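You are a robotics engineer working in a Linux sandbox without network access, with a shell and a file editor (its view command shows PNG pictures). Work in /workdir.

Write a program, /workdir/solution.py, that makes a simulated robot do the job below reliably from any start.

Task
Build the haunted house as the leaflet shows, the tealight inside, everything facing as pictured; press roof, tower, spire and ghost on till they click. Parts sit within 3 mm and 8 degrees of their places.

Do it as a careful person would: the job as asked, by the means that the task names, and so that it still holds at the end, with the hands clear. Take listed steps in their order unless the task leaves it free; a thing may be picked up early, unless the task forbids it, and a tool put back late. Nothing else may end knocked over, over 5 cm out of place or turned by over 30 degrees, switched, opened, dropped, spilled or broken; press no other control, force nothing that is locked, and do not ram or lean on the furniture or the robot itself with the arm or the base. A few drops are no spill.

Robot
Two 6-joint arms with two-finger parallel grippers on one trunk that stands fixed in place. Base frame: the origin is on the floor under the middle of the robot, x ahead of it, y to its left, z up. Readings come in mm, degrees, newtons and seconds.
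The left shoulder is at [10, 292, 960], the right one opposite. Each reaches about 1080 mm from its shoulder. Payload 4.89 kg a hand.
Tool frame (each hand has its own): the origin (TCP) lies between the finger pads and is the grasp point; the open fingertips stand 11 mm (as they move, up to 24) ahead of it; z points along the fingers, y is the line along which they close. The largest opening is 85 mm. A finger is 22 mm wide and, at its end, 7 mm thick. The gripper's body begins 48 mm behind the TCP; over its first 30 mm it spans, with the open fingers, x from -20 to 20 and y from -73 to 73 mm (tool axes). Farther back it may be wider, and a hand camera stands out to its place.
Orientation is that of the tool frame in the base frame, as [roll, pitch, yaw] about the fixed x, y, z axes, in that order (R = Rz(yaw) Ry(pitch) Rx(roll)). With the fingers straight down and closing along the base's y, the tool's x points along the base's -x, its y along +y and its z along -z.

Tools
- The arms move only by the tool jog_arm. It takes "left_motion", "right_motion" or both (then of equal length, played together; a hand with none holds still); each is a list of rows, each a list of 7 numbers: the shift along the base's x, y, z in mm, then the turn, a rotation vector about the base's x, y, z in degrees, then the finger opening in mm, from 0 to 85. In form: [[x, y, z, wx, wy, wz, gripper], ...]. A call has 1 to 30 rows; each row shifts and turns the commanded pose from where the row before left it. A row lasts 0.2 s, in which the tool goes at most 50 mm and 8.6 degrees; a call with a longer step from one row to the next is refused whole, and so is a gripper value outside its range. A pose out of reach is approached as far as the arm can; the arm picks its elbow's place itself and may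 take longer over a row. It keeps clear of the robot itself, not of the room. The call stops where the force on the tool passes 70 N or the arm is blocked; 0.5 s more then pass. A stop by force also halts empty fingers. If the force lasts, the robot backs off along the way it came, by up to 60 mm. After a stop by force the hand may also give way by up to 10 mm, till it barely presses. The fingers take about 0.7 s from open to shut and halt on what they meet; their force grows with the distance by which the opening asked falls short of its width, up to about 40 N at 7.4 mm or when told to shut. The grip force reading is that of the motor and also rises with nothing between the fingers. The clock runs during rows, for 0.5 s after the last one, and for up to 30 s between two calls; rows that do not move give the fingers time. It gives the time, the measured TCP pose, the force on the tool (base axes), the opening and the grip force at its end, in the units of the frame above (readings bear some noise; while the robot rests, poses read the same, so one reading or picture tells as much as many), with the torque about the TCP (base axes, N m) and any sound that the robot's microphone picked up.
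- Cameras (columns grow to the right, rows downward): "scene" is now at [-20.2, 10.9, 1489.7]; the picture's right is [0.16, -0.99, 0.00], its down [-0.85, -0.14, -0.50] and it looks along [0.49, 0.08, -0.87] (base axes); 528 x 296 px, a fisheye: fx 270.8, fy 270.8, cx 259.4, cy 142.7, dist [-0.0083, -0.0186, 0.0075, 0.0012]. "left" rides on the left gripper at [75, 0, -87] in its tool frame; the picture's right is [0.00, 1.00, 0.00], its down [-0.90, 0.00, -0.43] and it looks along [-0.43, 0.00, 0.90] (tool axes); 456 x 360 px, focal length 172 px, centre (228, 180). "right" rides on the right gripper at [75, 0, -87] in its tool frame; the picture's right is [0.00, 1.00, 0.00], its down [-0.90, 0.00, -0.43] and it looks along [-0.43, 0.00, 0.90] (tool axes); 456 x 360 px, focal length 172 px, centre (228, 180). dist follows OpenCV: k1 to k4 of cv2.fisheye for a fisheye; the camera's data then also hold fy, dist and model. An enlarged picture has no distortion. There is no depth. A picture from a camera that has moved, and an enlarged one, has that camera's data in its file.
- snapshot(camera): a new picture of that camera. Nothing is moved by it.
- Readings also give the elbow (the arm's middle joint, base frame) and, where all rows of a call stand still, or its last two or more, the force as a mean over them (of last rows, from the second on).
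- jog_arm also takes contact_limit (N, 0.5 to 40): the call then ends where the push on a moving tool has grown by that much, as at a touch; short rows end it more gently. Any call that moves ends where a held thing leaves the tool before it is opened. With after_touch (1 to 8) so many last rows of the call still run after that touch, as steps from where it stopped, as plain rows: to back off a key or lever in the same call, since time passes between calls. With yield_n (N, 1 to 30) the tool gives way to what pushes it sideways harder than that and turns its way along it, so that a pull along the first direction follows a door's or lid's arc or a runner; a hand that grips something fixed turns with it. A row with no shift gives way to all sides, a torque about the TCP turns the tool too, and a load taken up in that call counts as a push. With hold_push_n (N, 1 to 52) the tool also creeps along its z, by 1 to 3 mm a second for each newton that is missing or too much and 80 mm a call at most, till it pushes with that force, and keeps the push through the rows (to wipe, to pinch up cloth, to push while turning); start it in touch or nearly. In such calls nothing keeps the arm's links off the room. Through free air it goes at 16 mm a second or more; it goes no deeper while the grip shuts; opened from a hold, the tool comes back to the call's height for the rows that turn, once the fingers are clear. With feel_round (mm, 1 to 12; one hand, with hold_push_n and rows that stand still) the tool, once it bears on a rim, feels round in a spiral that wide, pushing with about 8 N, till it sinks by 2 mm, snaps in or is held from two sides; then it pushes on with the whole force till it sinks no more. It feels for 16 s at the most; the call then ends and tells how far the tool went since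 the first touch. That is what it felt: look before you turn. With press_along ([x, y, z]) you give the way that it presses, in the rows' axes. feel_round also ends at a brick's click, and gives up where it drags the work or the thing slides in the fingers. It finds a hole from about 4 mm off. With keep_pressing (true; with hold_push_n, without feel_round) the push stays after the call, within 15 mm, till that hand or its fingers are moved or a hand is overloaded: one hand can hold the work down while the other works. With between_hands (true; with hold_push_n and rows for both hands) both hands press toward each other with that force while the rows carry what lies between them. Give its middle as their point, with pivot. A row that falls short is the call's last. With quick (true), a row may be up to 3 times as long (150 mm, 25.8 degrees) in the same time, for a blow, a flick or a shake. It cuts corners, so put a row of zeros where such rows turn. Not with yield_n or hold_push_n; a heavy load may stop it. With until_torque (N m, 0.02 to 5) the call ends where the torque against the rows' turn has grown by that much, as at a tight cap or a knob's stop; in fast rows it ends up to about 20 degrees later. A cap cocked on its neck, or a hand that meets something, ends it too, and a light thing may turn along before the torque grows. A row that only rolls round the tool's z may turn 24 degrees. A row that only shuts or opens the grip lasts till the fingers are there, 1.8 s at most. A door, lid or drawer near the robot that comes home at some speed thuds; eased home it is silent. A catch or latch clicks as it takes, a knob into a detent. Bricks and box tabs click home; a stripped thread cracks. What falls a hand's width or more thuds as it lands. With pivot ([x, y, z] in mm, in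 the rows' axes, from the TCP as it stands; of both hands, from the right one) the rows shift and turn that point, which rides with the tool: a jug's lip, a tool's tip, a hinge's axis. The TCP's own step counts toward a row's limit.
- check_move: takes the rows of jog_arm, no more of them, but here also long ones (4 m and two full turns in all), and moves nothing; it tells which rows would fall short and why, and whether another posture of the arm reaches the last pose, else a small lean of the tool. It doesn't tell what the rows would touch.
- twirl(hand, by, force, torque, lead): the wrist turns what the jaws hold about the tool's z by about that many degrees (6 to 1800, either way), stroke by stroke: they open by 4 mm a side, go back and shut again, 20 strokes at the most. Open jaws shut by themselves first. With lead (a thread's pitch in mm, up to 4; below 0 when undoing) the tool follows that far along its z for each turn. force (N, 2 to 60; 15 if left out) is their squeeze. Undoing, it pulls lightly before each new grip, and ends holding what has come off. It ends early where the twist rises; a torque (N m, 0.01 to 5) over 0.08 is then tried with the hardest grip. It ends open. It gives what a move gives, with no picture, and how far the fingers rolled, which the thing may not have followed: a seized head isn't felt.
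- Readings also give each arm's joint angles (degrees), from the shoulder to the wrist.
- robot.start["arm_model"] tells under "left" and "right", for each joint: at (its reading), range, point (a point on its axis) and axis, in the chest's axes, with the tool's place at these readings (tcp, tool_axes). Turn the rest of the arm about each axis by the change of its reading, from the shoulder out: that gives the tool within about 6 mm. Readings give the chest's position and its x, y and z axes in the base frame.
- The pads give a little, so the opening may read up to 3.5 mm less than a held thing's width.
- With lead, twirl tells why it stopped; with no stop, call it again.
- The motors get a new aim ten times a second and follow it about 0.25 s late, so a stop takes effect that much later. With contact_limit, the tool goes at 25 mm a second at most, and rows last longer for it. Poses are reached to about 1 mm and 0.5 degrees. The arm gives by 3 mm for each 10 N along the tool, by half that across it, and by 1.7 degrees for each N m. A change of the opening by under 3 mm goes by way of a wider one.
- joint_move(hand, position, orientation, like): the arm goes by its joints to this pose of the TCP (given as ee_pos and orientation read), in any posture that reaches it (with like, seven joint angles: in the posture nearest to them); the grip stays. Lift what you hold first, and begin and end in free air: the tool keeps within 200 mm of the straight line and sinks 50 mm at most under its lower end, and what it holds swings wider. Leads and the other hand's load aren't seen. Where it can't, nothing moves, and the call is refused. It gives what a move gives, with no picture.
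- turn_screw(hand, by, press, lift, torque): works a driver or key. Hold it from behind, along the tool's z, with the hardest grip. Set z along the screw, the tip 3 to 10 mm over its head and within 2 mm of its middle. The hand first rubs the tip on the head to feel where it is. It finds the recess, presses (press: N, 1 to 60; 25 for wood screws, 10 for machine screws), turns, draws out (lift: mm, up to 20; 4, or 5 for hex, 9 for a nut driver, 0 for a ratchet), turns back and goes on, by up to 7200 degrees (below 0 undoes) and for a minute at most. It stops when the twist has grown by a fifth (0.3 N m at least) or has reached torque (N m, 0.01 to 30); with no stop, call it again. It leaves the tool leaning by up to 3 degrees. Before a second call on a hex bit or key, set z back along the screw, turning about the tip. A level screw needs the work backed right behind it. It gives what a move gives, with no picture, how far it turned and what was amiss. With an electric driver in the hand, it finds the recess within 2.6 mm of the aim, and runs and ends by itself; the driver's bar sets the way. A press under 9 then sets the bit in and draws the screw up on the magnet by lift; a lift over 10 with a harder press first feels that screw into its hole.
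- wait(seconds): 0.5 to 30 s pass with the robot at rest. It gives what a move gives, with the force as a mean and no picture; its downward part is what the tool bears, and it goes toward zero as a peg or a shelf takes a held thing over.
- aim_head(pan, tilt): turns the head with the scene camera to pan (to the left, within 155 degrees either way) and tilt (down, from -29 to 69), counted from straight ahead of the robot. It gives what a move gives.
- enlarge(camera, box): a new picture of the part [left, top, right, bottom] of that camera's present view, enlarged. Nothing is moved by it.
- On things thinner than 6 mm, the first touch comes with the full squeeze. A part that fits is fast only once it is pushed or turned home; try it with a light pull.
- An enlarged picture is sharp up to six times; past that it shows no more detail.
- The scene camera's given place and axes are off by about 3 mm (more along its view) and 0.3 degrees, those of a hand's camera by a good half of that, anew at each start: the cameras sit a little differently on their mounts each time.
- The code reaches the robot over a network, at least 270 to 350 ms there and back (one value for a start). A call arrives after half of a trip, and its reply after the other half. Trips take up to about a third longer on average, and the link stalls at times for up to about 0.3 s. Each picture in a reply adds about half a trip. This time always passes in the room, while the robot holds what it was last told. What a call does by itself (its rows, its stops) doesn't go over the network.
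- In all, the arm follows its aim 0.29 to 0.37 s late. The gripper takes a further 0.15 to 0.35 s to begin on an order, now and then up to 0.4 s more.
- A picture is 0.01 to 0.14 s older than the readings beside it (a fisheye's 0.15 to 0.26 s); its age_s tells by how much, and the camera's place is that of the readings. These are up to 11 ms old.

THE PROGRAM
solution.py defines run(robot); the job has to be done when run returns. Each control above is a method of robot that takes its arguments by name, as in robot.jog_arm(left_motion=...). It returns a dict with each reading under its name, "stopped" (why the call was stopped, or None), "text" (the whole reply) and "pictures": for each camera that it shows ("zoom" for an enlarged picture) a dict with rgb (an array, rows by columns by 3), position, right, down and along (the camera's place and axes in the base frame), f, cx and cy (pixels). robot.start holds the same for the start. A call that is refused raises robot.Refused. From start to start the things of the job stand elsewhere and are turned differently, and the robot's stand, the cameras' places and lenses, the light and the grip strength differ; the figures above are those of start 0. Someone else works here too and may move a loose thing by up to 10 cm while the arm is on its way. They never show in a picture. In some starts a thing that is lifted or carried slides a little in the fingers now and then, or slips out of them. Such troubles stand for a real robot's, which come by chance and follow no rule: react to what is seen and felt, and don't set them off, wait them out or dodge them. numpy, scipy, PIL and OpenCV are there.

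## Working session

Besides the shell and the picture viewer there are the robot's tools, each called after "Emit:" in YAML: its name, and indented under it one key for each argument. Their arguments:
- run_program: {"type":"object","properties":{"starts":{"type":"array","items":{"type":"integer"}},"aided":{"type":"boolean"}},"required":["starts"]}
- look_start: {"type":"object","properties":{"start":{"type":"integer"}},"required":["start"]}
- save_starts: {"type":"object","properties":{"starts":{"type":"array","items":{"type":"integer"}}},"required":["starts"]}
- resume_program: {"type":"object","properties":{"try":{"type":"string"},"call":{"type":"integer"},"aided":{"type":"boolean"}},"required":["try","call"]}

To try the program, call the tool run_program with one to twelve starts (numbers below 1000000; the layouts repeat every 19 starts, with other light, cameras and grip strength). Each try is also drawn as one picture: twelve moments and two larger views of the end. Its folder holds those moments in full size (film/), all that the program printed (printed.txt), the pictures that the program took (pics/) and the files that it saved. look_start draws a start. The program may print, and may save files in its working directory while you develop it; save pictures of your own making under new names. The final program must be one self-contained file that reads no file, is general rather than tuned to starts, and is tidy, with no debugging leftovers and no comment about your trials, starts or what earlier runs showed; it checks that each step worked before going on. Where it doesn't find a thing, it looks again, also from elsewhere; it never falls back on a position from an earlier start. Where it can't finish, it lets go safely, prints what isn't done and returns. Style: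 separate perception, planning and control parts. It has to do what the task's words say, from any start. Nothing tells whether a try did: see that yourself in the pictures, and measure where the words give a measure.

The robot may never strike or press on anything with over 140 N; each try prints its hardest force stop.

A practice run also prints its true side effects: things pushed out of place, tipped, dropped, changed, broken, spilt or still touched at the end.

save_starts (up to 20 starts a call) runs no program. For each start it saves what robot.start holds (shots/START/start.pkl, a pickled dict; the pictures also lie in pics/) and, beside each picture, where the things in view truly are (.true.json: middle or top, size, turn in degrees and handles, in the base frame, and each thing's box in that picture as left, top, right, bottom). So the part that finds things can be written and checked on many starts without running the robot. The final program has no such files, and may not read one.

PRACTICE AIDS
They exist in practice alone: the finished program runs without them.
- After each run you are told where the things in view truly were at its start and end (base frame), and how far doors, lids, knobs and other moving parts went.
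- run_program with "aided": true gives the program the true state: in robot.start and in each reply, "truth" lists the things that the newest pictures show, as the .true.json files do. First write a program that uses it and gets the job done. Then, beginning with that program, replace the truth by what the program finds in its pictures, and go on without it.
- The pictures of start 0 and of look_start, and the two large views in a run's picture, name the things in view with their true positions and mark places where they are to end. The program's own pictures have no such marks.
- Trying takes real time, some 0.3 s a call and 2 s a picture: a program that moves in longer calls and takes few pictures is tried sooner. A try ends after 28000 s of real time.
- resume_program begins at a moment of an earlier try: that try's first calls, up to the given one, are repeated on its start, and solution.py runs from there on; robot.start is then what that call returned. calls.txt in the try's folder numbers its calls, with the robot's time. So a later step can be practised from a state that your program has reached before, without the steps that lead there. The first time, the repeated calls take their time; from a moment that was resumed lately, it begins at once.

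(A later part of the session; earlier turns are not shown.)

```bash
cd /workdir && cat src/a_geometry.py
```

```text
"""Builds the haunted house of the leaflet with the right arm.

Lengths are in mm, angles in degrees, poses are 4 x 4 matrices. The file has four parts:
geometry (what the kit and the hand look like), perception, planning and control.
"""
import itertools
import re
from collections import namedtuple
from functools import lru_cache

import cv2
import numpy as np
from numpy.linalg import inv, norm
from scipy.spatial import ConvexHull
from scipy.spatial.transform import Rotation

# ======================================================================================
# Geometry
# ======================================================================================


def frame(x=0.0, y=0.0, z=0.0, yaw=0.0):
    c, s = np.cos(np.radians(yaw)), np.sin(np.radians(yaw))
    return np.array([[c, -s, 0, x], [s, c, 0, y], [0, 0, 1, z], [0, 0, 0, 1.0]])


def twist(vector):
    """The pose of a shift and a rotation vector."""
    pose = np.eye(4)
    pose[:3, :3] = Rotation.from_rotvec(vector[3:], degrees=True).as_matrix()
    pose[:3, 3] = vector[:3]
    return pose


def untwist(pose):
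    return np.r_[pose[:3, 3], Rotation.from_matrix(pose[:3, :3]).as_rotvec(degrees=True)]


def turn(x=0.0, y=0.0, z=0.0):
    return twist([0, 0, 0, x, y, z])


def raised(pose, by):
    return frame(z=by) @ pose


def apply(pose, points):
    return np.asarray(points, float) @ pose[:3, :3].T + pose[:3, 3]


def unit(v):
    return v / np.maximum(norm(v, axis=-1, keepdims=True), 1e-9)


def wrap(angle, period=360.0):
    return (angle + period / 2) % period - period / 2


def yaw_of(pose):
    return np.degrees(np.arctan2(pose[1, 0], pose[0, 0]))


def tilt_of(pose):
    return np.degrees(np.arccos(np.clip(pose[2, 2], -1, 1)))


def rectangle(half_x, half_y, z, x=0.0, y=0.0):
    return np.array([(x + a * half_x, y + b * half_y, z) for a, b in ((-1, -1), (1, -1), (1, 1), (-1, 1))])


def ring(radius, z, count=16, x=0.0, y=0.0):
    a = np.linspace(0, 2 * np.pi, count, endpoint=False)
    return np.c_[x + radius * np.cos(a), y + radius * np.sin(a), np.full(count, z)]


def corners(xs, ys, zs):
    return np.array(list(itertools.product(xs, ys, zs)), float)


Solid = namedtuple("Solid", "points planes colour patches")


class Shape:
    """A body made of coloured convex solids, with points along the edges that pictures show."""

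    def __init__(self, step=1.5):
        self.step = step
        self.solids = []
        self.points = np.zeros((0, 3))
        self.tangents = np.zeros((0, 3))
        self.surfaces = []

    def solid(self, points, colour=None, patches=()):
        hull = ConvexHull(points)
        planes = np.unique(hull.equations.round(5), axis=0)
        self.solids.append(Solid(hull.points[hull.vertices], planes, colour, list(patches)))
        return self

    def patch(self, outline, pose, colour):
        """A marking on the last solid: its outline lies in the x-z plane of the pose and shows towards its -y."""
        points = apply(pose, np.insert(np.array(outline, float), 1, 0, axis=1))
        self.solids[-1].patches.append((points, -pose[:3, 1], colour))

    def curve(self, points, tangents):
        self.points = np.r_[self.points, points]
        self.tangents = np.r_[self.tangents, unit(tangents)]

    def line(self, a, b, least=2):
        a, b = np.array(a, float), np.array(b, float)
        length = norm(b - a)
        end = min(0.35, 1.2 / length)
        t = np.linspace(end, 1 - end, max(least, round(length / self.step)))[:, None]
        self.curve(a + t * (b - a), np.tile(b - a, (len(t), 1)))

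    def loop(self, points, least=2):
        for a, b in zip(points, np.roll(points, -1, 0)):
            self.line(a, b, least)

    def circle(self, radius, z):
        points = ring(radius, z, round(2 * np.pi * radius / self.step))
        self.curve(points, np.cross([0, 0, 1], points))

    def block(self, foot, top, colour):
        self.solid(np.r_[foot, top], colour)
        self.loop(foot, 14)
        self.loop(top, 14)
        for a, b in zip(foot, top):
            self.line(a, b)

    def surface(self, rings):
        """A smooth surface through closed rings of points; its outline depends on where it is seen from."""
        normals = unit(np.cross(np.roll(rings, -1, 1) - np.roll(rings, 1, 1), np.gradient(rings, axis=0)))
        self.surfaces.append(np.dstack([rings, normals]))

    def lathe(self, profile, colour):
        """A convex body of revolution about z."""
        self.solid(np.concatenate([ring(r, z) for r, z in profile]), colour)
        radii, heights = np.array(profile, float).T
        way = np.r_[0, np.cumsum(np.hypot(np.diff(radii), np.diff(heights)))]
        count = max(16, round(2 * np.pi * radii.max() / self.step))
        self.surface(np.array([ring(np.interp(at, way, radii), np.interp(at, way, heights), count)
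                               for at in np.linspace(0, way[-1], round(way[-1] / self.step) + 2)]))

    def vertices(self):
        return np.concatenate([solid.points for solid in self.solids])

    def skin(self, step):
        """Points all over the surface, about a step apart."""
        points = [self.vertices()]
        for solid in self.solids:
            for a, b, c in solid.points[ConvexHull(solid.points).simplices]:
                count = int(np.ceil(max(norm(b - a), norm(c - a), norm(c - b)) / step))
                i, j = np.triu_indices(count + 1)
                points.append(a + np.outer(i, b - a) / count + np.outer(j - i, c - a) / count)
        points = np.concatenate(points)
        spread = np.unique((points / (0.8 * step)).round(), axis=0, return_index=True)[1]
        return np.r_[self.vertices(), points[spread]]

    def coloured(self, eye):
        """The corner points and colours of what shows to the eye, the low and the far first."""
        solids = self.solids if len(self.solids) < 5 else sorted(
            self.solids, key=lambda solid: (round(solid.points[:, 2].min()), -norm(solid.points.mean(0) - eye)))
        for solid in solids:
            yield solid.points, solid.colour
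            yield from ((points, colour) for points, normal, colour in solid.patches if (eye - points[0]) @ normal > 0)

    def outline(self, eye):
        """Edge points and their directions for an eye given in the shape's frame."""
        points, tangents = [self.points], [self.tangents]
        for surface in self.surfaces:
            facing = np.dstack([surface, ((surface[..., :3] - eye) * surface[..., 3:]).sum(-1)])
            for a, b in ((facing, np.roll(facing, 1, 1)), (facing[1:], facing[:-1])):
                turning = a[..., 6] * b[..., 6] < 0
                a, b = a[turning], b[turning]
                rim = a + (b - a) * a[:, 6:] / (a[:, 6:] - b[:, 6:])
                points.append(rim[:, :3])
                tangents.append(unit(np.cross(rim[:, 3:6], rim[:, :3] - eye)))
        return np.concatenate(points), np.concatenate(tangents)

    def hides(self, eye, points, margin):
        """Which points lie behind the shape, grown by margin, as seen from the eye."""
        hidden = np.zeros(len(points), bool)
        for _, planes, _, _ in self.solids:
            rate = (points - eye) @ planes[:, :3].T
            rate[np.abs(rate) < 1e-9] = 1e-9
            t = (margin - planes[:, :3] @ eye - planes[:, 3]) / rate
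            hidden |= np.where(rate < 0, t, 0).max(1) < np.minimum(np.where(rate > 0, t, 1).min(1), 1)
        return hidden

    def distance(self, points):
        """A lower bound of each point's distance from the shape, negative inside."""
        return np.min([(planes[:, :3] @ points.T + planes[:, 3:]).max(0) for _, planes, _, _ in self.solids], axis=0)


def oval(radius, half_height, z, first=15, last=170, count=10):
    return [(radius * np.sin(a), z - half_height * np.cos(a)) for a in np.radians(np.linspace(first, last, count))]


def arch(half_width, foot, top, x=0.0):
    a = np.linspace(0, np.pi, 7)
    return np.r_[[(x - half_width, foot), (x + half_width, foot)],
                 np.c_[x + half_width * np.cos(a), top - half_width * (1 - np.sin(a))]]


HOUSE = frame(-24, 10)          # the house's middle on the base; its front is towards -y
GHOST_PEG = frame(52, -30)
PLATE_TOP, POST_TOP, WALL_LINE = 10.0, 80.0, 33.0


def base_shape():
    shape = Shape(2.0)
    rims = [rectangle(78, 62, z) for z in (1.8, 8.6)]
    shape.solid(np.concatenate(rims + [rectangle(76.5, 60.5, z) for z in (0, PLATE_TOP)]), "grey")
    for rim in rims:
        shape.loop(rim)
    for y in (-26.0 - 9.5 * k for k in (1, 2, 3)):
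        step = rectangle(10.85, 3.35, PLATE_TOP + 0.1, HOUSE[0, 3], y)
        shape.loop(step)
        shape.patch(step[:, :2], frame(z=PLATE_TOP) @ turn(x=-90), "white")
    section = np.array([(25.25, 25.25), (30.2, 25.25), (30.2, 28.5), (35.8, 28.5), (35.8, 25.25), (40.75, 25.25),
                        (40.75, 40.75), (25.25, 40.75), (25.25, 35.8), (28.5, 35.8), (28.5, 30.2), (25.25, 30.2)])
    for signs in itertools.product((-1, 1), repeat=2):
        post = section * signs + HOUSE[:2, 3]
        shape.solid(corners(post[[0, 6], 0], post[[0, 6], 1], (PLATE_TOP, POST_TOP)), "black")
        shape.loop(np.c_[post, np.full(len(post), POST_TOP)])
        for i in (0, 5, 6, 7):
            shape.line([*post[i], PLATE_TOP], [*post[i], POST_TOP])
        for i in (5, 6):
            shape.line([*post[i], PLATE_TOP], [*post[i + 1], PLATE_TOP])
    shape.solid(np.r_[rectangle(4, 4, PLATE_TOP, *GHOST_PEG[:2, 3]), rectangle(4, 4, 17, *GHOST_PEG[:2, 3])], "grey")
    return shape


def tealight_shape():
    shape = Shape()
    shape.lathe([(18.9, 0), (18.9, 17.8)], "white")
    shape.circle(18.8, 17.8)
    shape.circle(18.8, 0.2)
    shape.step = 0.8
    shape.lathe(oval(3.95, 7.9, 26.1), "orange")
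    return shape


def wall_shape(colour, markings):
    shape = Shape()
    shape.block(rectangle(28, 2.5, 0), rectangle(28, 2.5, 70), colour)
    for side, (outline, paint) in itertools.product((0, 180), markings):
        shape.patch(outline, frame(yaw=side) @ frame(y=-2.5), paint)
    return shape


def roof_shape():
    shape = Shape(2.0)
    shape.solid(np.r_[rectangle(44, 44, 0), rectangle(44, 44, 6)], "black")
    shape.solid(np.r_[rectangle(46, 46, 6), rectangle(46, 46, 8.7), rectangle(22, 22, 35)], "black")
    shape.loop(rectangle(45.9, 45.9, 8.7))
    shape.block(rectangle(21.9, 21.9, 35), rectangle(21.9, 21.9, 49), "black")
    shape.solid(np.r_[rectangle(6, 6, 49), rectangle(6, 6, 56)], "black")
    return shape


def tower_shape():
    shape = Shape()
    shape.block(rectangle(16.95, 16.95, 0), rectangle(16.95, 16.95, 38), "purple")
    for side in range(0, 360, 90):
        shape.patch(arch(7.5, 9, 31), frame(yaw=side) @ frame(y=-17), "yellow")
    shape.lathe([(5, 38), (5, 44)], "purple")
    return shape


def spire_shape():
    shape = Shape()
    shape.lathe([(23.95, 0), (23.95, 10), (13, 24)], "black")
    shape.lathe([(13, 24), (6.3, 40.7)], "black")
    shape.lathe([(6.3, 40.7), (2.5, 55.2)], "black")
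    shape.circle(23.95, 0)
    shape.circle(23.95, 10)
    shape.step = 0.7
    shape.lathe(oval(3.1, 3.1, 61, first=30), "orange")
    return shape


def ghost_shape():
    shape, head = Shape(), oval(10.5, 10.3, 30.5, 90, 176, 17)
    folds = np.sin(7 * np.linspace(0, 2 * np.pi, 84, endpoint=False))
    skirt = [(10.5 + 3.3 * low + 1.2 * low ** 2 * folds, 30.5 * (1 - low)) for low in np.arange(1, 0.02, -1 / 30)]
    hem = [(skirt[0][0] + out, z) for out, z in ((-0.2, 0), (-0.1, 0), (0, 0), (0, 0.1))]
    shape.surface(np.array([ring(radius, z, len(folds)) for radius, z in hem + skirt[1:] + head]))
    shape.solid(np.concatenate([ring(radius, z) for radius, z in [(12.6, 0)] + head[::3]]), "white")
    for side, radius, z in ((-23, 10.8, 31), (23, 10.8, 31), (0, 11.5, 22.5)):
        shape.patch(ring(1, 0, 8)[:, :2] * (2.0, 2.8), frame(yaw=side) @ frame(y=-radius, z=z), "black")
    return shape


def box_shape(xs, ys, zs, colour=None):
    return Shape().solid(corners(xs, ys, zs), colour)


# depth: how far the fingertips pass the centre.
Pinch = namedtuple("Pinch", "centre axis width depth")
# spin: the turn that leaves it alike; entry: how far it sinks into its seat; rights: the tilt it drops back from.
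Kind = namedtuple("Kind", "shape colour spin pinches entry clicks rights")


def pinches_round(z, width, depth, step):
    return [Pinch((0, 0, z), (np.cos(a), np.sin(a), 0), width, depth) for a in np.radians(np.arange(0, 180, step))]


WINDOWS = [(arch(6.5, foot, foot + 23, x), "yellow") for x in (-12, 12) for foot in (4.5, 33.5)]
DOOR = [(arch(12, 0, 38), "black"), (ring(7, 0, 8, y=52)[:, :2], "yellow")]
WALL_PINCHES = ([Pinch((x, 0, z), (0, 1, 0), 5, 10) for x, z in ((0, 60), (-18, 50), (18, 50), (0, 10))]
                + [Pinch((0, 0, z), (1, 0, 0), 56, 6) for z in (40, 60, 15)] + [Pinch((0, 0, 35), (0, 0, 1), 70, 6)])
KINDS = {
    "base": Kind(base_shape(), "grey", 360, [], 0, False, 0),
    "roof": Kind(roof_shape(), "black", 90, pinches_round(42.5, 44, 6, 90), 6, True, 40),
    "window wall": Kind(wall_shape("purple", WINDOWS), "purple", 180, WALL_PINCHES, 70, False, 0),
    "door wall": Kind(wall_shape("orange", DOOR), "orange", 180, WALL_PINCHES, 70, False, 0),
    "spire": Kind(spire_shape(), "black", 15, pinches_round(5.5, 47.5, 4, 15), 7, True, 35),
    "tower": Kind(tower_shape(), "purple", 90, pinches_round(24, 34, 12, 90), 8, True, 25),
    "tealight": Kind(tealight_shape(), "white", 15, pinches_round(12, 37.5, 6, 15), 3, False, 40),
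    "ghost": Kind(ghost_shape(), "white", 360, pinches_round(18, 25, 8, 10), 7, True, 15),
}
ROUND = ("tealight", "spire", "ghost")
RACK = box_shape((-37, 37), (-15, 151), (-3, 17), "wood")       # about the foot of its first wall
RACK_PITCH = 45
RACK_WALLS = [(name, frame(y=RACK_PITCH * i)) for i, name in enumerate(["door wall"] + 3 * ["window wall"])]


def wall_seat(side):
    return HOUSE @ frame(yaw=side) @ frame(0, -WALL_LINE, PLATE_TOP)


LEAFLET = [("tealight", HOUSE @ frame(z=PLATE_TOP)),            # its steps, with each part's seat on the base
           ("window wall", wall_seat(90)), ("window wall", wall_seat(180)), ("window wall", wall_seat(270)),
           ("door wall", wall_seat(0)), ("roof", HOUSE @ frame(z=74)), ("tower", HOUSE @ frame(z=123)),
           ("spire", HOUSE @ frame(z=161)), ("ghost", GHOST_PEG @ frame(z=PLATE_TOP))]


class Thing:
    def __init__(self, name, pose, shape=None):
        self.name, self.pose, self.kind = name, pose, KINDS.get(name)
        self.shape = shape or self.kind.shape
        points = self.shape.vertices()
        self.centre = (points.min(0) + points.max(0)) / 2
        self.radius = norm(points - self.centre, axis=1).max()

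    @property
    def middle(self):
        return apply(self.pose, self.centre)

    @property
    def vertices(self):
        return apply(self.pose, self.shape.vertices())

    def at(self, pose):
        return Thing(self.name, pose, self.shape)

    def offset(self, goal):
        """How far the part is beside that pose and above it, and how far tilted or turned from it."""
        off, spin = inv(goal) @ self.pose, self.kind.spin
        return norm(off[:2, 3]), off[2, 3], max(tilt_of(off), abs(wrap(yaw_of(off), spin)) * (spin > 15))

    def sits(self, seat):
        beside, above, turned = self.offset(seat)
        return np.hypot(beside, above) < 2.5 and turned < 6

    def has_entered(self, seat):
        """Whether the part is past the rim of that seat."""
        beside, above, _ = self.offset(seat)
        return beside < 4 and tilt_of(self.pose) < 6 and -8 < above < max(1.5, 0.8 * self.kind.entry - 1)


def merged(name, things, pose):
    """One thing made of the solids and markings of several."""
    shape = Shape()
    for thing in things:
        local = inv(pose) @ thing.pose
        for solid in thing.shape.solids:
            patches = [(apply(local, points), local[:3, :3] @ normal, colour) for points, normal, colour in solid.patches]
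            shape.solid(apply(local, solid.points), solid.colour, patches)
    return Thing(name, pose, shape)


def room_around(points, things, radii=0.0, most=40.0):
    """The least distance from balls at the points to the things, if it is under most."""
    radii, squares = np.broadcast_to(radii, len(points)), np.einsum("ij,ij->i", points, points)
    for thing in things:
        middle = thing.middle
        near = squares - points @ (2 * middle) + middle @ middle < (thing.radius + max(most, 0) + radii.max()) ** 2
        if near.any():
            most = min(most, (thing.shape.distance(apply(inv(thing.pose), points[near])) - radii[near]).min())
    return most


DOWN = turn(y=180)              # the tool with its fingers down and its camera towards the robot
CAMERA_MOUNT = np.array([[0, -0.90278, -0.43011, 75], [1, 0, 0, 0], [0, -0.43011, 0.90278, -87], [0, 0, 0, 1]])
OPEN = 85.0


def fingertip(opening):
    """How far the fingertips stand ahead of the TCP; they move on an arc."""
    return np.sqrt(57.15 ** 2 - (opening / 2 - 6.5) ** 2) - 32.7


def finger_shape(opening):
    """Both fingers with their links and the palm, in the tool frame."""
    shape, tip, half = Shape(), fingertip(opening), opening / 2
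    for side in (1, -1):
        flip = [1, side, 1]
        shape.solid(corners((-11, 11), (half, half + 7), (tip, tip - 37)) * flip)
        shape.solid(corners((-8, 8), (half, half + 14), (tip - 6, tip - 37)) * flip)
        shape.solid(np.r_[corners((-19, 19), (half + 1, half + 14), (tip - 37,)),
                          corners((-14, 14), (half + 32,), (tip - 39, tip - 50)),
                          corners((-20, 20), (5, 45 + half / 2), (-70,))] * flip)
    return shape.solid(corners((-20, 20), (-38, 38), (-48, -102)))


@lru_cache(None)
def hand_points(opening):
    """Points all over the hand: fingers, body, plug, and the camera on its stalk."""
    shape = finger_shape(opening)
    shape.solid(np.r_[ring(38, -102), ring(38, -150)])
    shape.solid(corners((-30, -56), (-17, 17), (-83, -120)))
    shape.solid(apply(CAMERA_MOUNT, corners((-14, 14), (-14, 14), (0, -27))))
    shape.solid(np.r_[corners((36,), (-5, 5), (-115, -126)), corners((70,), (-5, 5), (-102, -112))])
    return shape.skin(6.0)
```

```bash
cd /workdir && cat src/b_fit.py; cat dev/debug.py; cat dev/ed.py; cat dev/lg.py
```

```text
# ======================================================================================
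# Perception
# ======================================================================================


class View:
    """A picture with its camera, and what may stand in the way in it."""

    def __init__(self, picture, correction=np.eye(4), occluders=()):
        self.rgb = np.ascontiguousarray(picture["rgb"][..., :3])
        self.image = cv2.GaussianBlur(self.rgb.astype(np.float32), (0, 0), 0.9)
        self.focal = picture["f"]
        self.centre = np.array([picture["cx"], picture["cy"]]) - 0.5
        self.given = np.eye(4)
        axes = np.array([picture["right"], picture["down"], picture["along"]], float).T
        self.given[:3, :3] = Rotation.from_matrix(axes).as_matrix()
        self.given[:3, 3] = picture["position"]
        self.pose = self.given @ correction
        self.occluders = list(occluders)

    @property
    def eye(self):
        return self.pose[:3, 3]

    def local(self, points):
        return (points - self.eye) @ self.pose[:3, :3]

    def pixels(self, points):
        local = self.local(points)
        return self.centre + self.focal * local[..., :2] / np.maximum(local[..., 2:], 1e-3)

    def shows(self, pixels, border=3):
        size = np.array(self.rgb.shape[1::-1])
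        return np.all((pixels > border) & (pixels < size - 1 - border), axis=-1)

    def scale(self, point):
        """Pixels to a millimetre at that point."""
        return self.focal / max(self.local(point)[2], 30.0)

    def rays(self, pixels):
        return unit(np.insert((np.asarray(pixels) - self.centre) / self.focal, 2, 1, axis=-1) @ self.pose[:3, :3].T)

    def at_height(self, pixels, z):
        rays = self.rays(pixels)
        return self.eye + rays * ((z - self.eye[2]) / np.minimum(rays[..., 2:], -1e-3))

    def unhidden(self, points):
        free = np.ones(len(points), bool)
        for other in self.occluders:
            back = inv(other.pose)
            margin = 0.8 if other.name == "fingers" else -0.3
            free &= ~other.shape.hides(apply(back, self.eye), apply(back, points), margin)
        return free

    def edge_points(self, shape, pose):
        """The shape's visible edge points, and the edges' normals in the picture."""
        eye = apply(inv(pose), self.eye)
        points, tangents = shape.outline(eye)
        keep = ~shape.hides(eye, points, -0.15)
        points, tangents = apply(pose, points[keep]), tangents[keep] @ pose[:3, :3].T
        keep = self.shows(self.pixels(points)) & self.unhidden(points)
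        points, tangents = points[keep], tangents[keep]
        along = unit(self.pixels(points + 0.01 * tangents) - self.pixels(points))
        return points, np.c_[-along[:, 1], along[:, 0]]

    def nearest_edges(self, pixels, normals, reach):
        """For each pixel, how far along its normal the picture has an edge, and how clear it is."""
        steps = np.arange(-int(1.5 * reach) - 3, int(1.5 * reach) + 4)
        along = np.c_[normals[:, 1], -normals[:, 0]]
        strip = 0
        for side in (-2, 0, 2):
            at = (pixels[:, None] + steps[:, None] * normals[:, None] + side * along[:, None]).astype(np.float32)
            strip = strip + cv2.remap(self.image, at[..., 0], at[..., 1], cv2.INTER_LINEAR,
                                      borderMode=cv2.BORDER_REPLICATE) / 3
        slope = norm(strip[:, 2:] - strip[:, :-2], axis=2)
        contrast = (slope / (strip[:, 1:-1].mean(2) + 25))[:, 1:-1]
        peaks = (slope[:, 1:-1] >= slope[:, 2:]) & (slope[:, 1:-1] > slope[:, :-2])
        clarity = peaks * contrast ** 2 / (contrast ** 2 + 0.07 ** 2)
        steps = steps[2:-2]
        rows, best = np.arange(len(pixels)), np.argmax(clarity * np.exp(-0.5 * (steps / reach) ** 2), axis=1)
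        a, b, c = (slope[rows, best + k] for k in range(3))
        fraction = np.clip(0.5 * (a - c) / np.minimum(a - 2 * b + c, -1e-6), -0.5, 0.5)
        return steps[best] + fraction, clarity[rows, best]

    def edge_scores(self, points, normals, blur):
        """How clear an edge across the normals the picture has at points (poses x points x 3)."""
        image = cv2.GaussianBlur(self.image, (0, 0), blur)
        gain = (blur + 0.5) / (image.mean(2, keepdims=True) + 25)
        gx, gy = (cv2.Sobel(image, cv2.CV_32F, *axis, ksize=1) * gain for axis in ((1, 0), (0, 1)))
        tensor = np.dstack([(gx * gx).sum(2), (gx * gy).sum(2), (gy * gy).sum(2)]).astype(np.float32)
        at = self.pixels(points).astype(np.float32)
        xx, xy, yy = np.moveaxis(cv2.remap(tensor, at[..., 0], at[..., 1], cv2.INTER_LINEAR), 2, 0)
        across = xx * normals[:, 0] ** 2 + 2 * xy * normals[:, 0] * normals[:, 1] + yy * normals[:, 1] ** 2
        contrast = np.sqrt(np.maximum(2 * across - xx - yy, 0))
        return (contrast / (contrast + 0.15)).mean(1)


def sweep(view, shape, pose, pivot, ranges, step):
    """The pose that best meets the picture's edges on a grid of twists about the pivot frame."""
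    points, normals = view.edge_points(shape, pose)
    if len(points) < 10:
        return pose
    thin = slice(None, None, max(1, len(points) // 120))
    points, normals = apply(inv(pivot), points[thin]), normals[thin]
    turn_step = np.degrees(step / np.percentile(norm(points, axis=1), 80))
    counts = np.ceil(np.array(ranges) / np.repeat([step, turn_step], 3)).astype(int)
    grid = np.array(list(itertools.product(*(np.linspace(-r, r, 2 * n + 1) for r, n in zip(ranges, counts)))))
    turns = Rotation.from_rotvec(grid[:, 3:], degrees=True).as_matrix()
    moved = apply(pivot, points @ turns.transpose(0, 2, 1) + grid[:, None, :3])
    scores = view.edge_scores(moved, normals, max(1.0, 0.5 * step * view.scale(pivot[:3, 3])))
    nearness = 1 - 0.03 * ((grid / np.maximum(ranges, 1e-6)) ** 2).sum(1)
    return pivot @ twist(grid[np.argmax(scores * nearness)]) @ inv(pivot) @ pose


def edge_equations(view, shape, pose, pivot, reach):
    """Edge misfits in pixels, their weights, and their derivatives by the part's and the camera's twist."""
    points, normals = view.edge_points(shape, pose)
    if len(points) == 0:
        return np.zeros(0), np.zeros(0), np.zeros((0, 12))
    misfit, weight = view.nearest_edges(view.pixels(points), normals, reach)
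    local = view.local(points)
    push = view.focal / local[:, 2:] * np.c_[normals, -(normals * local[:, :2]).sum(1) / local[:, 2]]
    pivot_push = push @ view.pose[:3, :3].T @ pivot[:3, :3]
    return misfit, weight, np.c_[pivot_push, np.radians(np.cross(apply(inv(pivot), points), pivot_push)),
                                 -push, -np.radians(np.cross(local, push))]


def fit(views, shape, pose, spread, pivot=None, camera_spread=(0,) * 6, reaches=(1.6, 1.0, 0.7, 0.5, 0.4)):
    """Fits a pose to the views' edges, and with camera_spread also corrects the views' camera.

    spread tells how far the pose may be off, as a twist about the pivot frame (its own by default).
    Returns the pose and the share of its visible edges that the pictures bear out.
    """
    pivot = pose if pivot is None else pivot
    stiffness = 1 / np.maximum(np.r_[spread, camera_spread], 1e-4) ** 2
    total, share = np.zeros(12), 0.0
    for reach in reaches:
        pixels = max(2.0, reach * np.mean([view.scale(pose[:3, 3]) for view in views]))
        misfit, clarity, slopes = map(np.concatenate, zip(*(edge_equations(view, shape, pose, pivot, pixels)
                                                            for view in views)))
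        if len(misfit) < 10:
            return pose, 0.0
        change = np.zeros(12)
        for width in pixels * np.array([1, 0.7, 0.5, 0.5]):
            weight = 0.1 * clarity / (1 + ((misfit - slopes @ change) / width) ** 2) ** 2
            change = np.linalg.solve((slopes.T * weight) @ slopes + np.diag(stiffness),
                                     (slopes.T * weight) @ misfit - stiffness * total)
        total += change
        move = pivot @ twist(change[:6]) @ inv(pivot)
        pose, pivot = move @ pose, move @ pivot
        for view in views if any(camera_spread) else ():
            view.pose = view.pose @ twist(change[6:])
        share = np.mean((np.abs(misfit - slopes @ change) < 0.7 * pixels) & (clarity > 0.25))
    return pose, share


# ---- development only ----
import time as _time, traceback as _tb
_LOG = open("log.txt", "w")
def say(*a):
    print(*[np.round(x, 2).tolist() if isinstance(x, (np.ndarray, float, np.floating)) else x for x in a], file=_LOG, flush=True)
_S = {"n": 0, "t": 0, "truth": []}
def _pose(p):
    return f"[{p[0,3]:.1f} {p[1,3]:.1f} {p[2,3]:.1f} yaw {yaw_of(p):.1f} tilt {tilt_of(p):.1f}]"
def _truth(name, near=None):
    ts = [t for t in _S["truth"] if name.split()[0] in t["name"] and (name != "tower" or "spire" not in t["name"])]
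    if near is not None and ts: ts = [min(ts, key=lambda t: norm(np.array(t["centre"]) - near))]
    return [(t["centre"], t["yaw"], t["tilt"]) for t in ts]
def _draw(view, shape, pose, name):
    im = (255 * (view.rgb / 255.) ** 0.7).astype(np.uint8)
    for u in view.pixels(view.edge_points(shape, pose)[0]):
        cv2.circle(im, tuple(int(round(x)) for x in u * 8), 6, (255, 0, 0), -1, cv2.LINE_AA, 3)
    _S["n"] += 1
    cv2.imwrite(f"ov{_S['n']:03d}_{name.replace(' ', '_')}.jpg", im[..., ::-1])
    return f"ov{_S['n']:03d}"
def _wrap(owner, name, after=None, before=None):
    get = owner.get if isinstance(owner, dict) else lambda n: getattr(owner, n)
    f = get(name)
    def g(*a, **k):
        if before: before(*a, **k)
        t = _time.process_time()
        r = f(*a, **k)
        _S["dt"] = _time.process_time() - t
        if after: after(r, *a, **k)
        return r
    owner.__setitem__(name, g) if isinstance(owner, dict) else setattr(owner, name, g)
_jog = Arm.jog
def _j(self, steps, **o):
    try:
        return _jog(self, steps, **o)
    finally:
        r = self.reading; _S["t"] = r["t"]; _S["truth"] = r.get("truth", [])
        extra = [l[:150] for l in r["text"].split("\n") if not l.startswith(("left_", "right_", "t:", "chest", "head", "right joints", "left joints")) and "as much as was asked" not in l]
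        if extra or o or r["stopped"]:
            say("    jog", r["t"], o, _pose(self.pose @ DOWN), r[self.side + "_wrist_force"], self.width, "TOUCH" if r["stopped"] else "", extra)
Arm.jog = _j
_G = globals()
_wrap(Worker, "picture", lambda r, s, *a, **k: None)
_wrap(_G, "measure_resting", lambda r, v, t, *a: say("  rest", t.name, _pose(r[0]), "share", r[1], "moved", apply(r[0], t.centre) - t.middle, wrap(yaw_of(r[0]) - yaw_of(t.pose)), _draw(v, t.shape, r[0], t.name), _truth(t.name, t.middle)))
_wrap(_G, "measure_held", lambda r, v, t, p: say("  held", t.name, "share", r[1], "slid", untwist(inv(p) @ r[0] @ inv(t.pose) @ p), _draw(v, t.shape, r[0], "held_" + t.name), apply(r[0], t.centre), _truth(t.name, t.middle)))
_wrap(_G, "find_standing", lambda r, e, t, f: say("  standing", t.name, r[0], _pose(r[1].pose), f"{_S['dt']:.1f}s"))
_wrap(_G, "find_lying", lambda r, e, t, f: say("  lying", t.name, r[0], _pose(r[1].pose), r[1].middle, f"{_S['dt']:.1f}s", [_draw(x.view, t.shape, r[1].pose, "lying") for x in e], _truth(t.name, r[1].middle)))
_wrap(_G, "measure_anywhere", lambda r, v, t, rs: say("  anywhere", rs, _pose(r[0]), "share", r[1], _draw(v[0], t.shape, r[0], "any")))
_wrap(_G, "face_votes", lambda r, e, g: say("  face", r))
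def _fit(r, views, shape, pose, spread, *a, **k):
    who = _tb.extract_stack()[-3].name
    if who in ("calibrate", "take_hold", "is_there"):
        say("  fit", who, _pose(r[0]), "share", r[1], "change", untwist(inv(pose) @ r[0]), _draw(views[0], shape, r[0], who))
_wrap(_G, "fit", _fit)
def _plan(kind):
    def f(r, s, t, *a, **k):
        say("  plan", kind, t.name, f"{_S['dt']:.1f}s", r and ("tool", s.reach.split(r.grasp.tool).round(), r.grasp.width, r.grasp.opening, "to", s.reach.split(r.goal @ inv(t.pose) @ r.grasp.tool).round(), "tilt", round(tilt_of(r.goal)), "z", round(r.goal[2, 3])))
    return f
_wrap(Planner, "to_seat", _plan("seat")); _wrap(Planner, "to_mat", _plan("mat"))
_wrap(Planner, "route", lambda r, s, a, b, o, h=None: (r is None or _S["dt"] > 3 or h) and say("  route", f"{_S['dt']:.1f}s", r and [p[:3, 3].round().tolist() for p in r]))
_wrap(Worker, "calibrate", lambda r, s: say("calibrated", untwist(s.correction), "mat", s.scene.bench.middle, s.scene.bench.height, "leaflet", _pose(s.scene.bench.leaflet), "clutter", len(s.scene.bench.clutter)))
_wrap(Builder, "fit_part", None, lambda s: say("=====", LEAFLET[s.scene.open_steps()[0]][0], _S["t"]))
_wrap(Bench, "find_mat", lambda r, s, v: say("  mat", s.middle, r, len(v), s.cast))
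_wrap(Worker, "review", None, lambda s: say("== review", _S["t"], [t.name for t in s.scene.lost]))
_wrap(Worker, "examine", lambda r, s, t, p: say("  examined", t.name, p, t in s.scene.loose and _pose(t.pose)))
_wrap(Builder, "release", None, lambda s: say("  release clicked", s.arm.clicked, s.held and _truth(s.held.name, s.held.middle)))
_glide = Arm.glide
def _gl(self, goal, *a):
    _glide(self, goal, *a)
    if self.aim is not goal: say("    resync", self.reading["t"], self.aim[:3, 3] - goal[:3, 3], untwist(self.aim @ inv(goal))[3:])
Arm.glide = _gl
_align = Arm.align
def _al(self, goal, point, *a):
    _align(self, goal, point, *a)
    say("    aligned", point - apply(self.pose, apply(inv(goal), point)), untwist(goal @ inv(self.pose))[3:])
Arm.align = _al
_si = Setback.__init__
def _sb(self, *a):
    _si(self, *a); say("!!! SETBACK", _S["t"], *a)
Setback.__init__ = _sb
_run = run
def run(robot):
    _run(robot)
    T = {}
    for cam in ("right", "scene"):
        for t in robot.snapshot(camera=cam).get("truth", []): T[(t["name"], tuple(t["centre"]))] = t
    b = [t for t in T.values() if t["name"] == "house base"]
    if not b: return
    B = frame(*b[0]["centre"][:2], 740, b[0]["yaw"]); bad = []
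    for (n, seat), tn, h in zip(LEAFLET, ["battery tealight"] + 3 * ["window wall"] + ["door wall", "house roof", "house tower", "tower spire", "yard ghost"], [17, 35, 35, 35, 35, 28, 22, 30, 21]):
        c = apply(B @ seat, [0, 0, h]); ts = [t for t in T.values() if t["name"] == tn]
        t = min(ts, key=lambda t: norm(c - t["centre"])) if ts else None
        dy = t and wrap(t["yaw"] - yaw_of(B @ seat), KINDS[n].spin) * (KINDS[n].spin > 15)
        if not t or norm(c - t["centre"]) > 2.5 or abs(dy) > 6 or t["tilt"] > 4: bad.append((n, t and (np.round(t["centre"] - c).tolist(), round(dy), t["tilt"])))
    print("CHECK", bad or "ok"); say("CHECK", bad or "ok")
def sub(path, old, new, count=1):
    s = open(path).read()
    assert s.count(old) >= 1, (path, old)
    assert count != 1 or s.count(old) == 1, (path, old, s.count(old))
    open(path, 'w').write(s.replace(old, new))
def between(path, first, last, new):
    s = open(path).read()
    a = s.index(first); b = s.index(last, a) if last else len(s)
    open(path, 'w').write(s[:a] + new + s[b:])
A, B, C, D, E = (f'/workdir/src/{n}.py' for n in ('a_geometry', 'b_fit', 'c_colour', 'd_plan', 'e_control'))
G = '/workdir/dev/debug.py'
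import sys,re
# lg.py RUN [from_t] [to_t]
L=open(f'/workdir/runs/{sys.argv[1]}/log.txt').read().split('\n')
a=float(sys.argv[2]) if len(sys.argv)>2 else 0; b=float(sys.argv[3]) if len(sys.argv)>3 else 1e9
t=0
for l in L:
    m=re.search(r'(?:jog|SETBACK|review|===== [a-z ]+) (\d+\.\d+)',l)
    if m: t=float(m.group(1))
    if a<=t<=b:
        l=l.replace('array','').replace("'contact_limit'",'cl').replace(' the commanded pose is now the measured one','').replace('(right hand)','')
        l=re.sub(r'\s+',' ',l); l=re.sub(r'(\d)\.([,\]])',r'\1\2',l); l=re.sub(r'-?\b0\.0\b','0',l); l=l.replace(', ',' ').replace("'",'').replace(' tilt 0]',']')
        print(l[:210])
```

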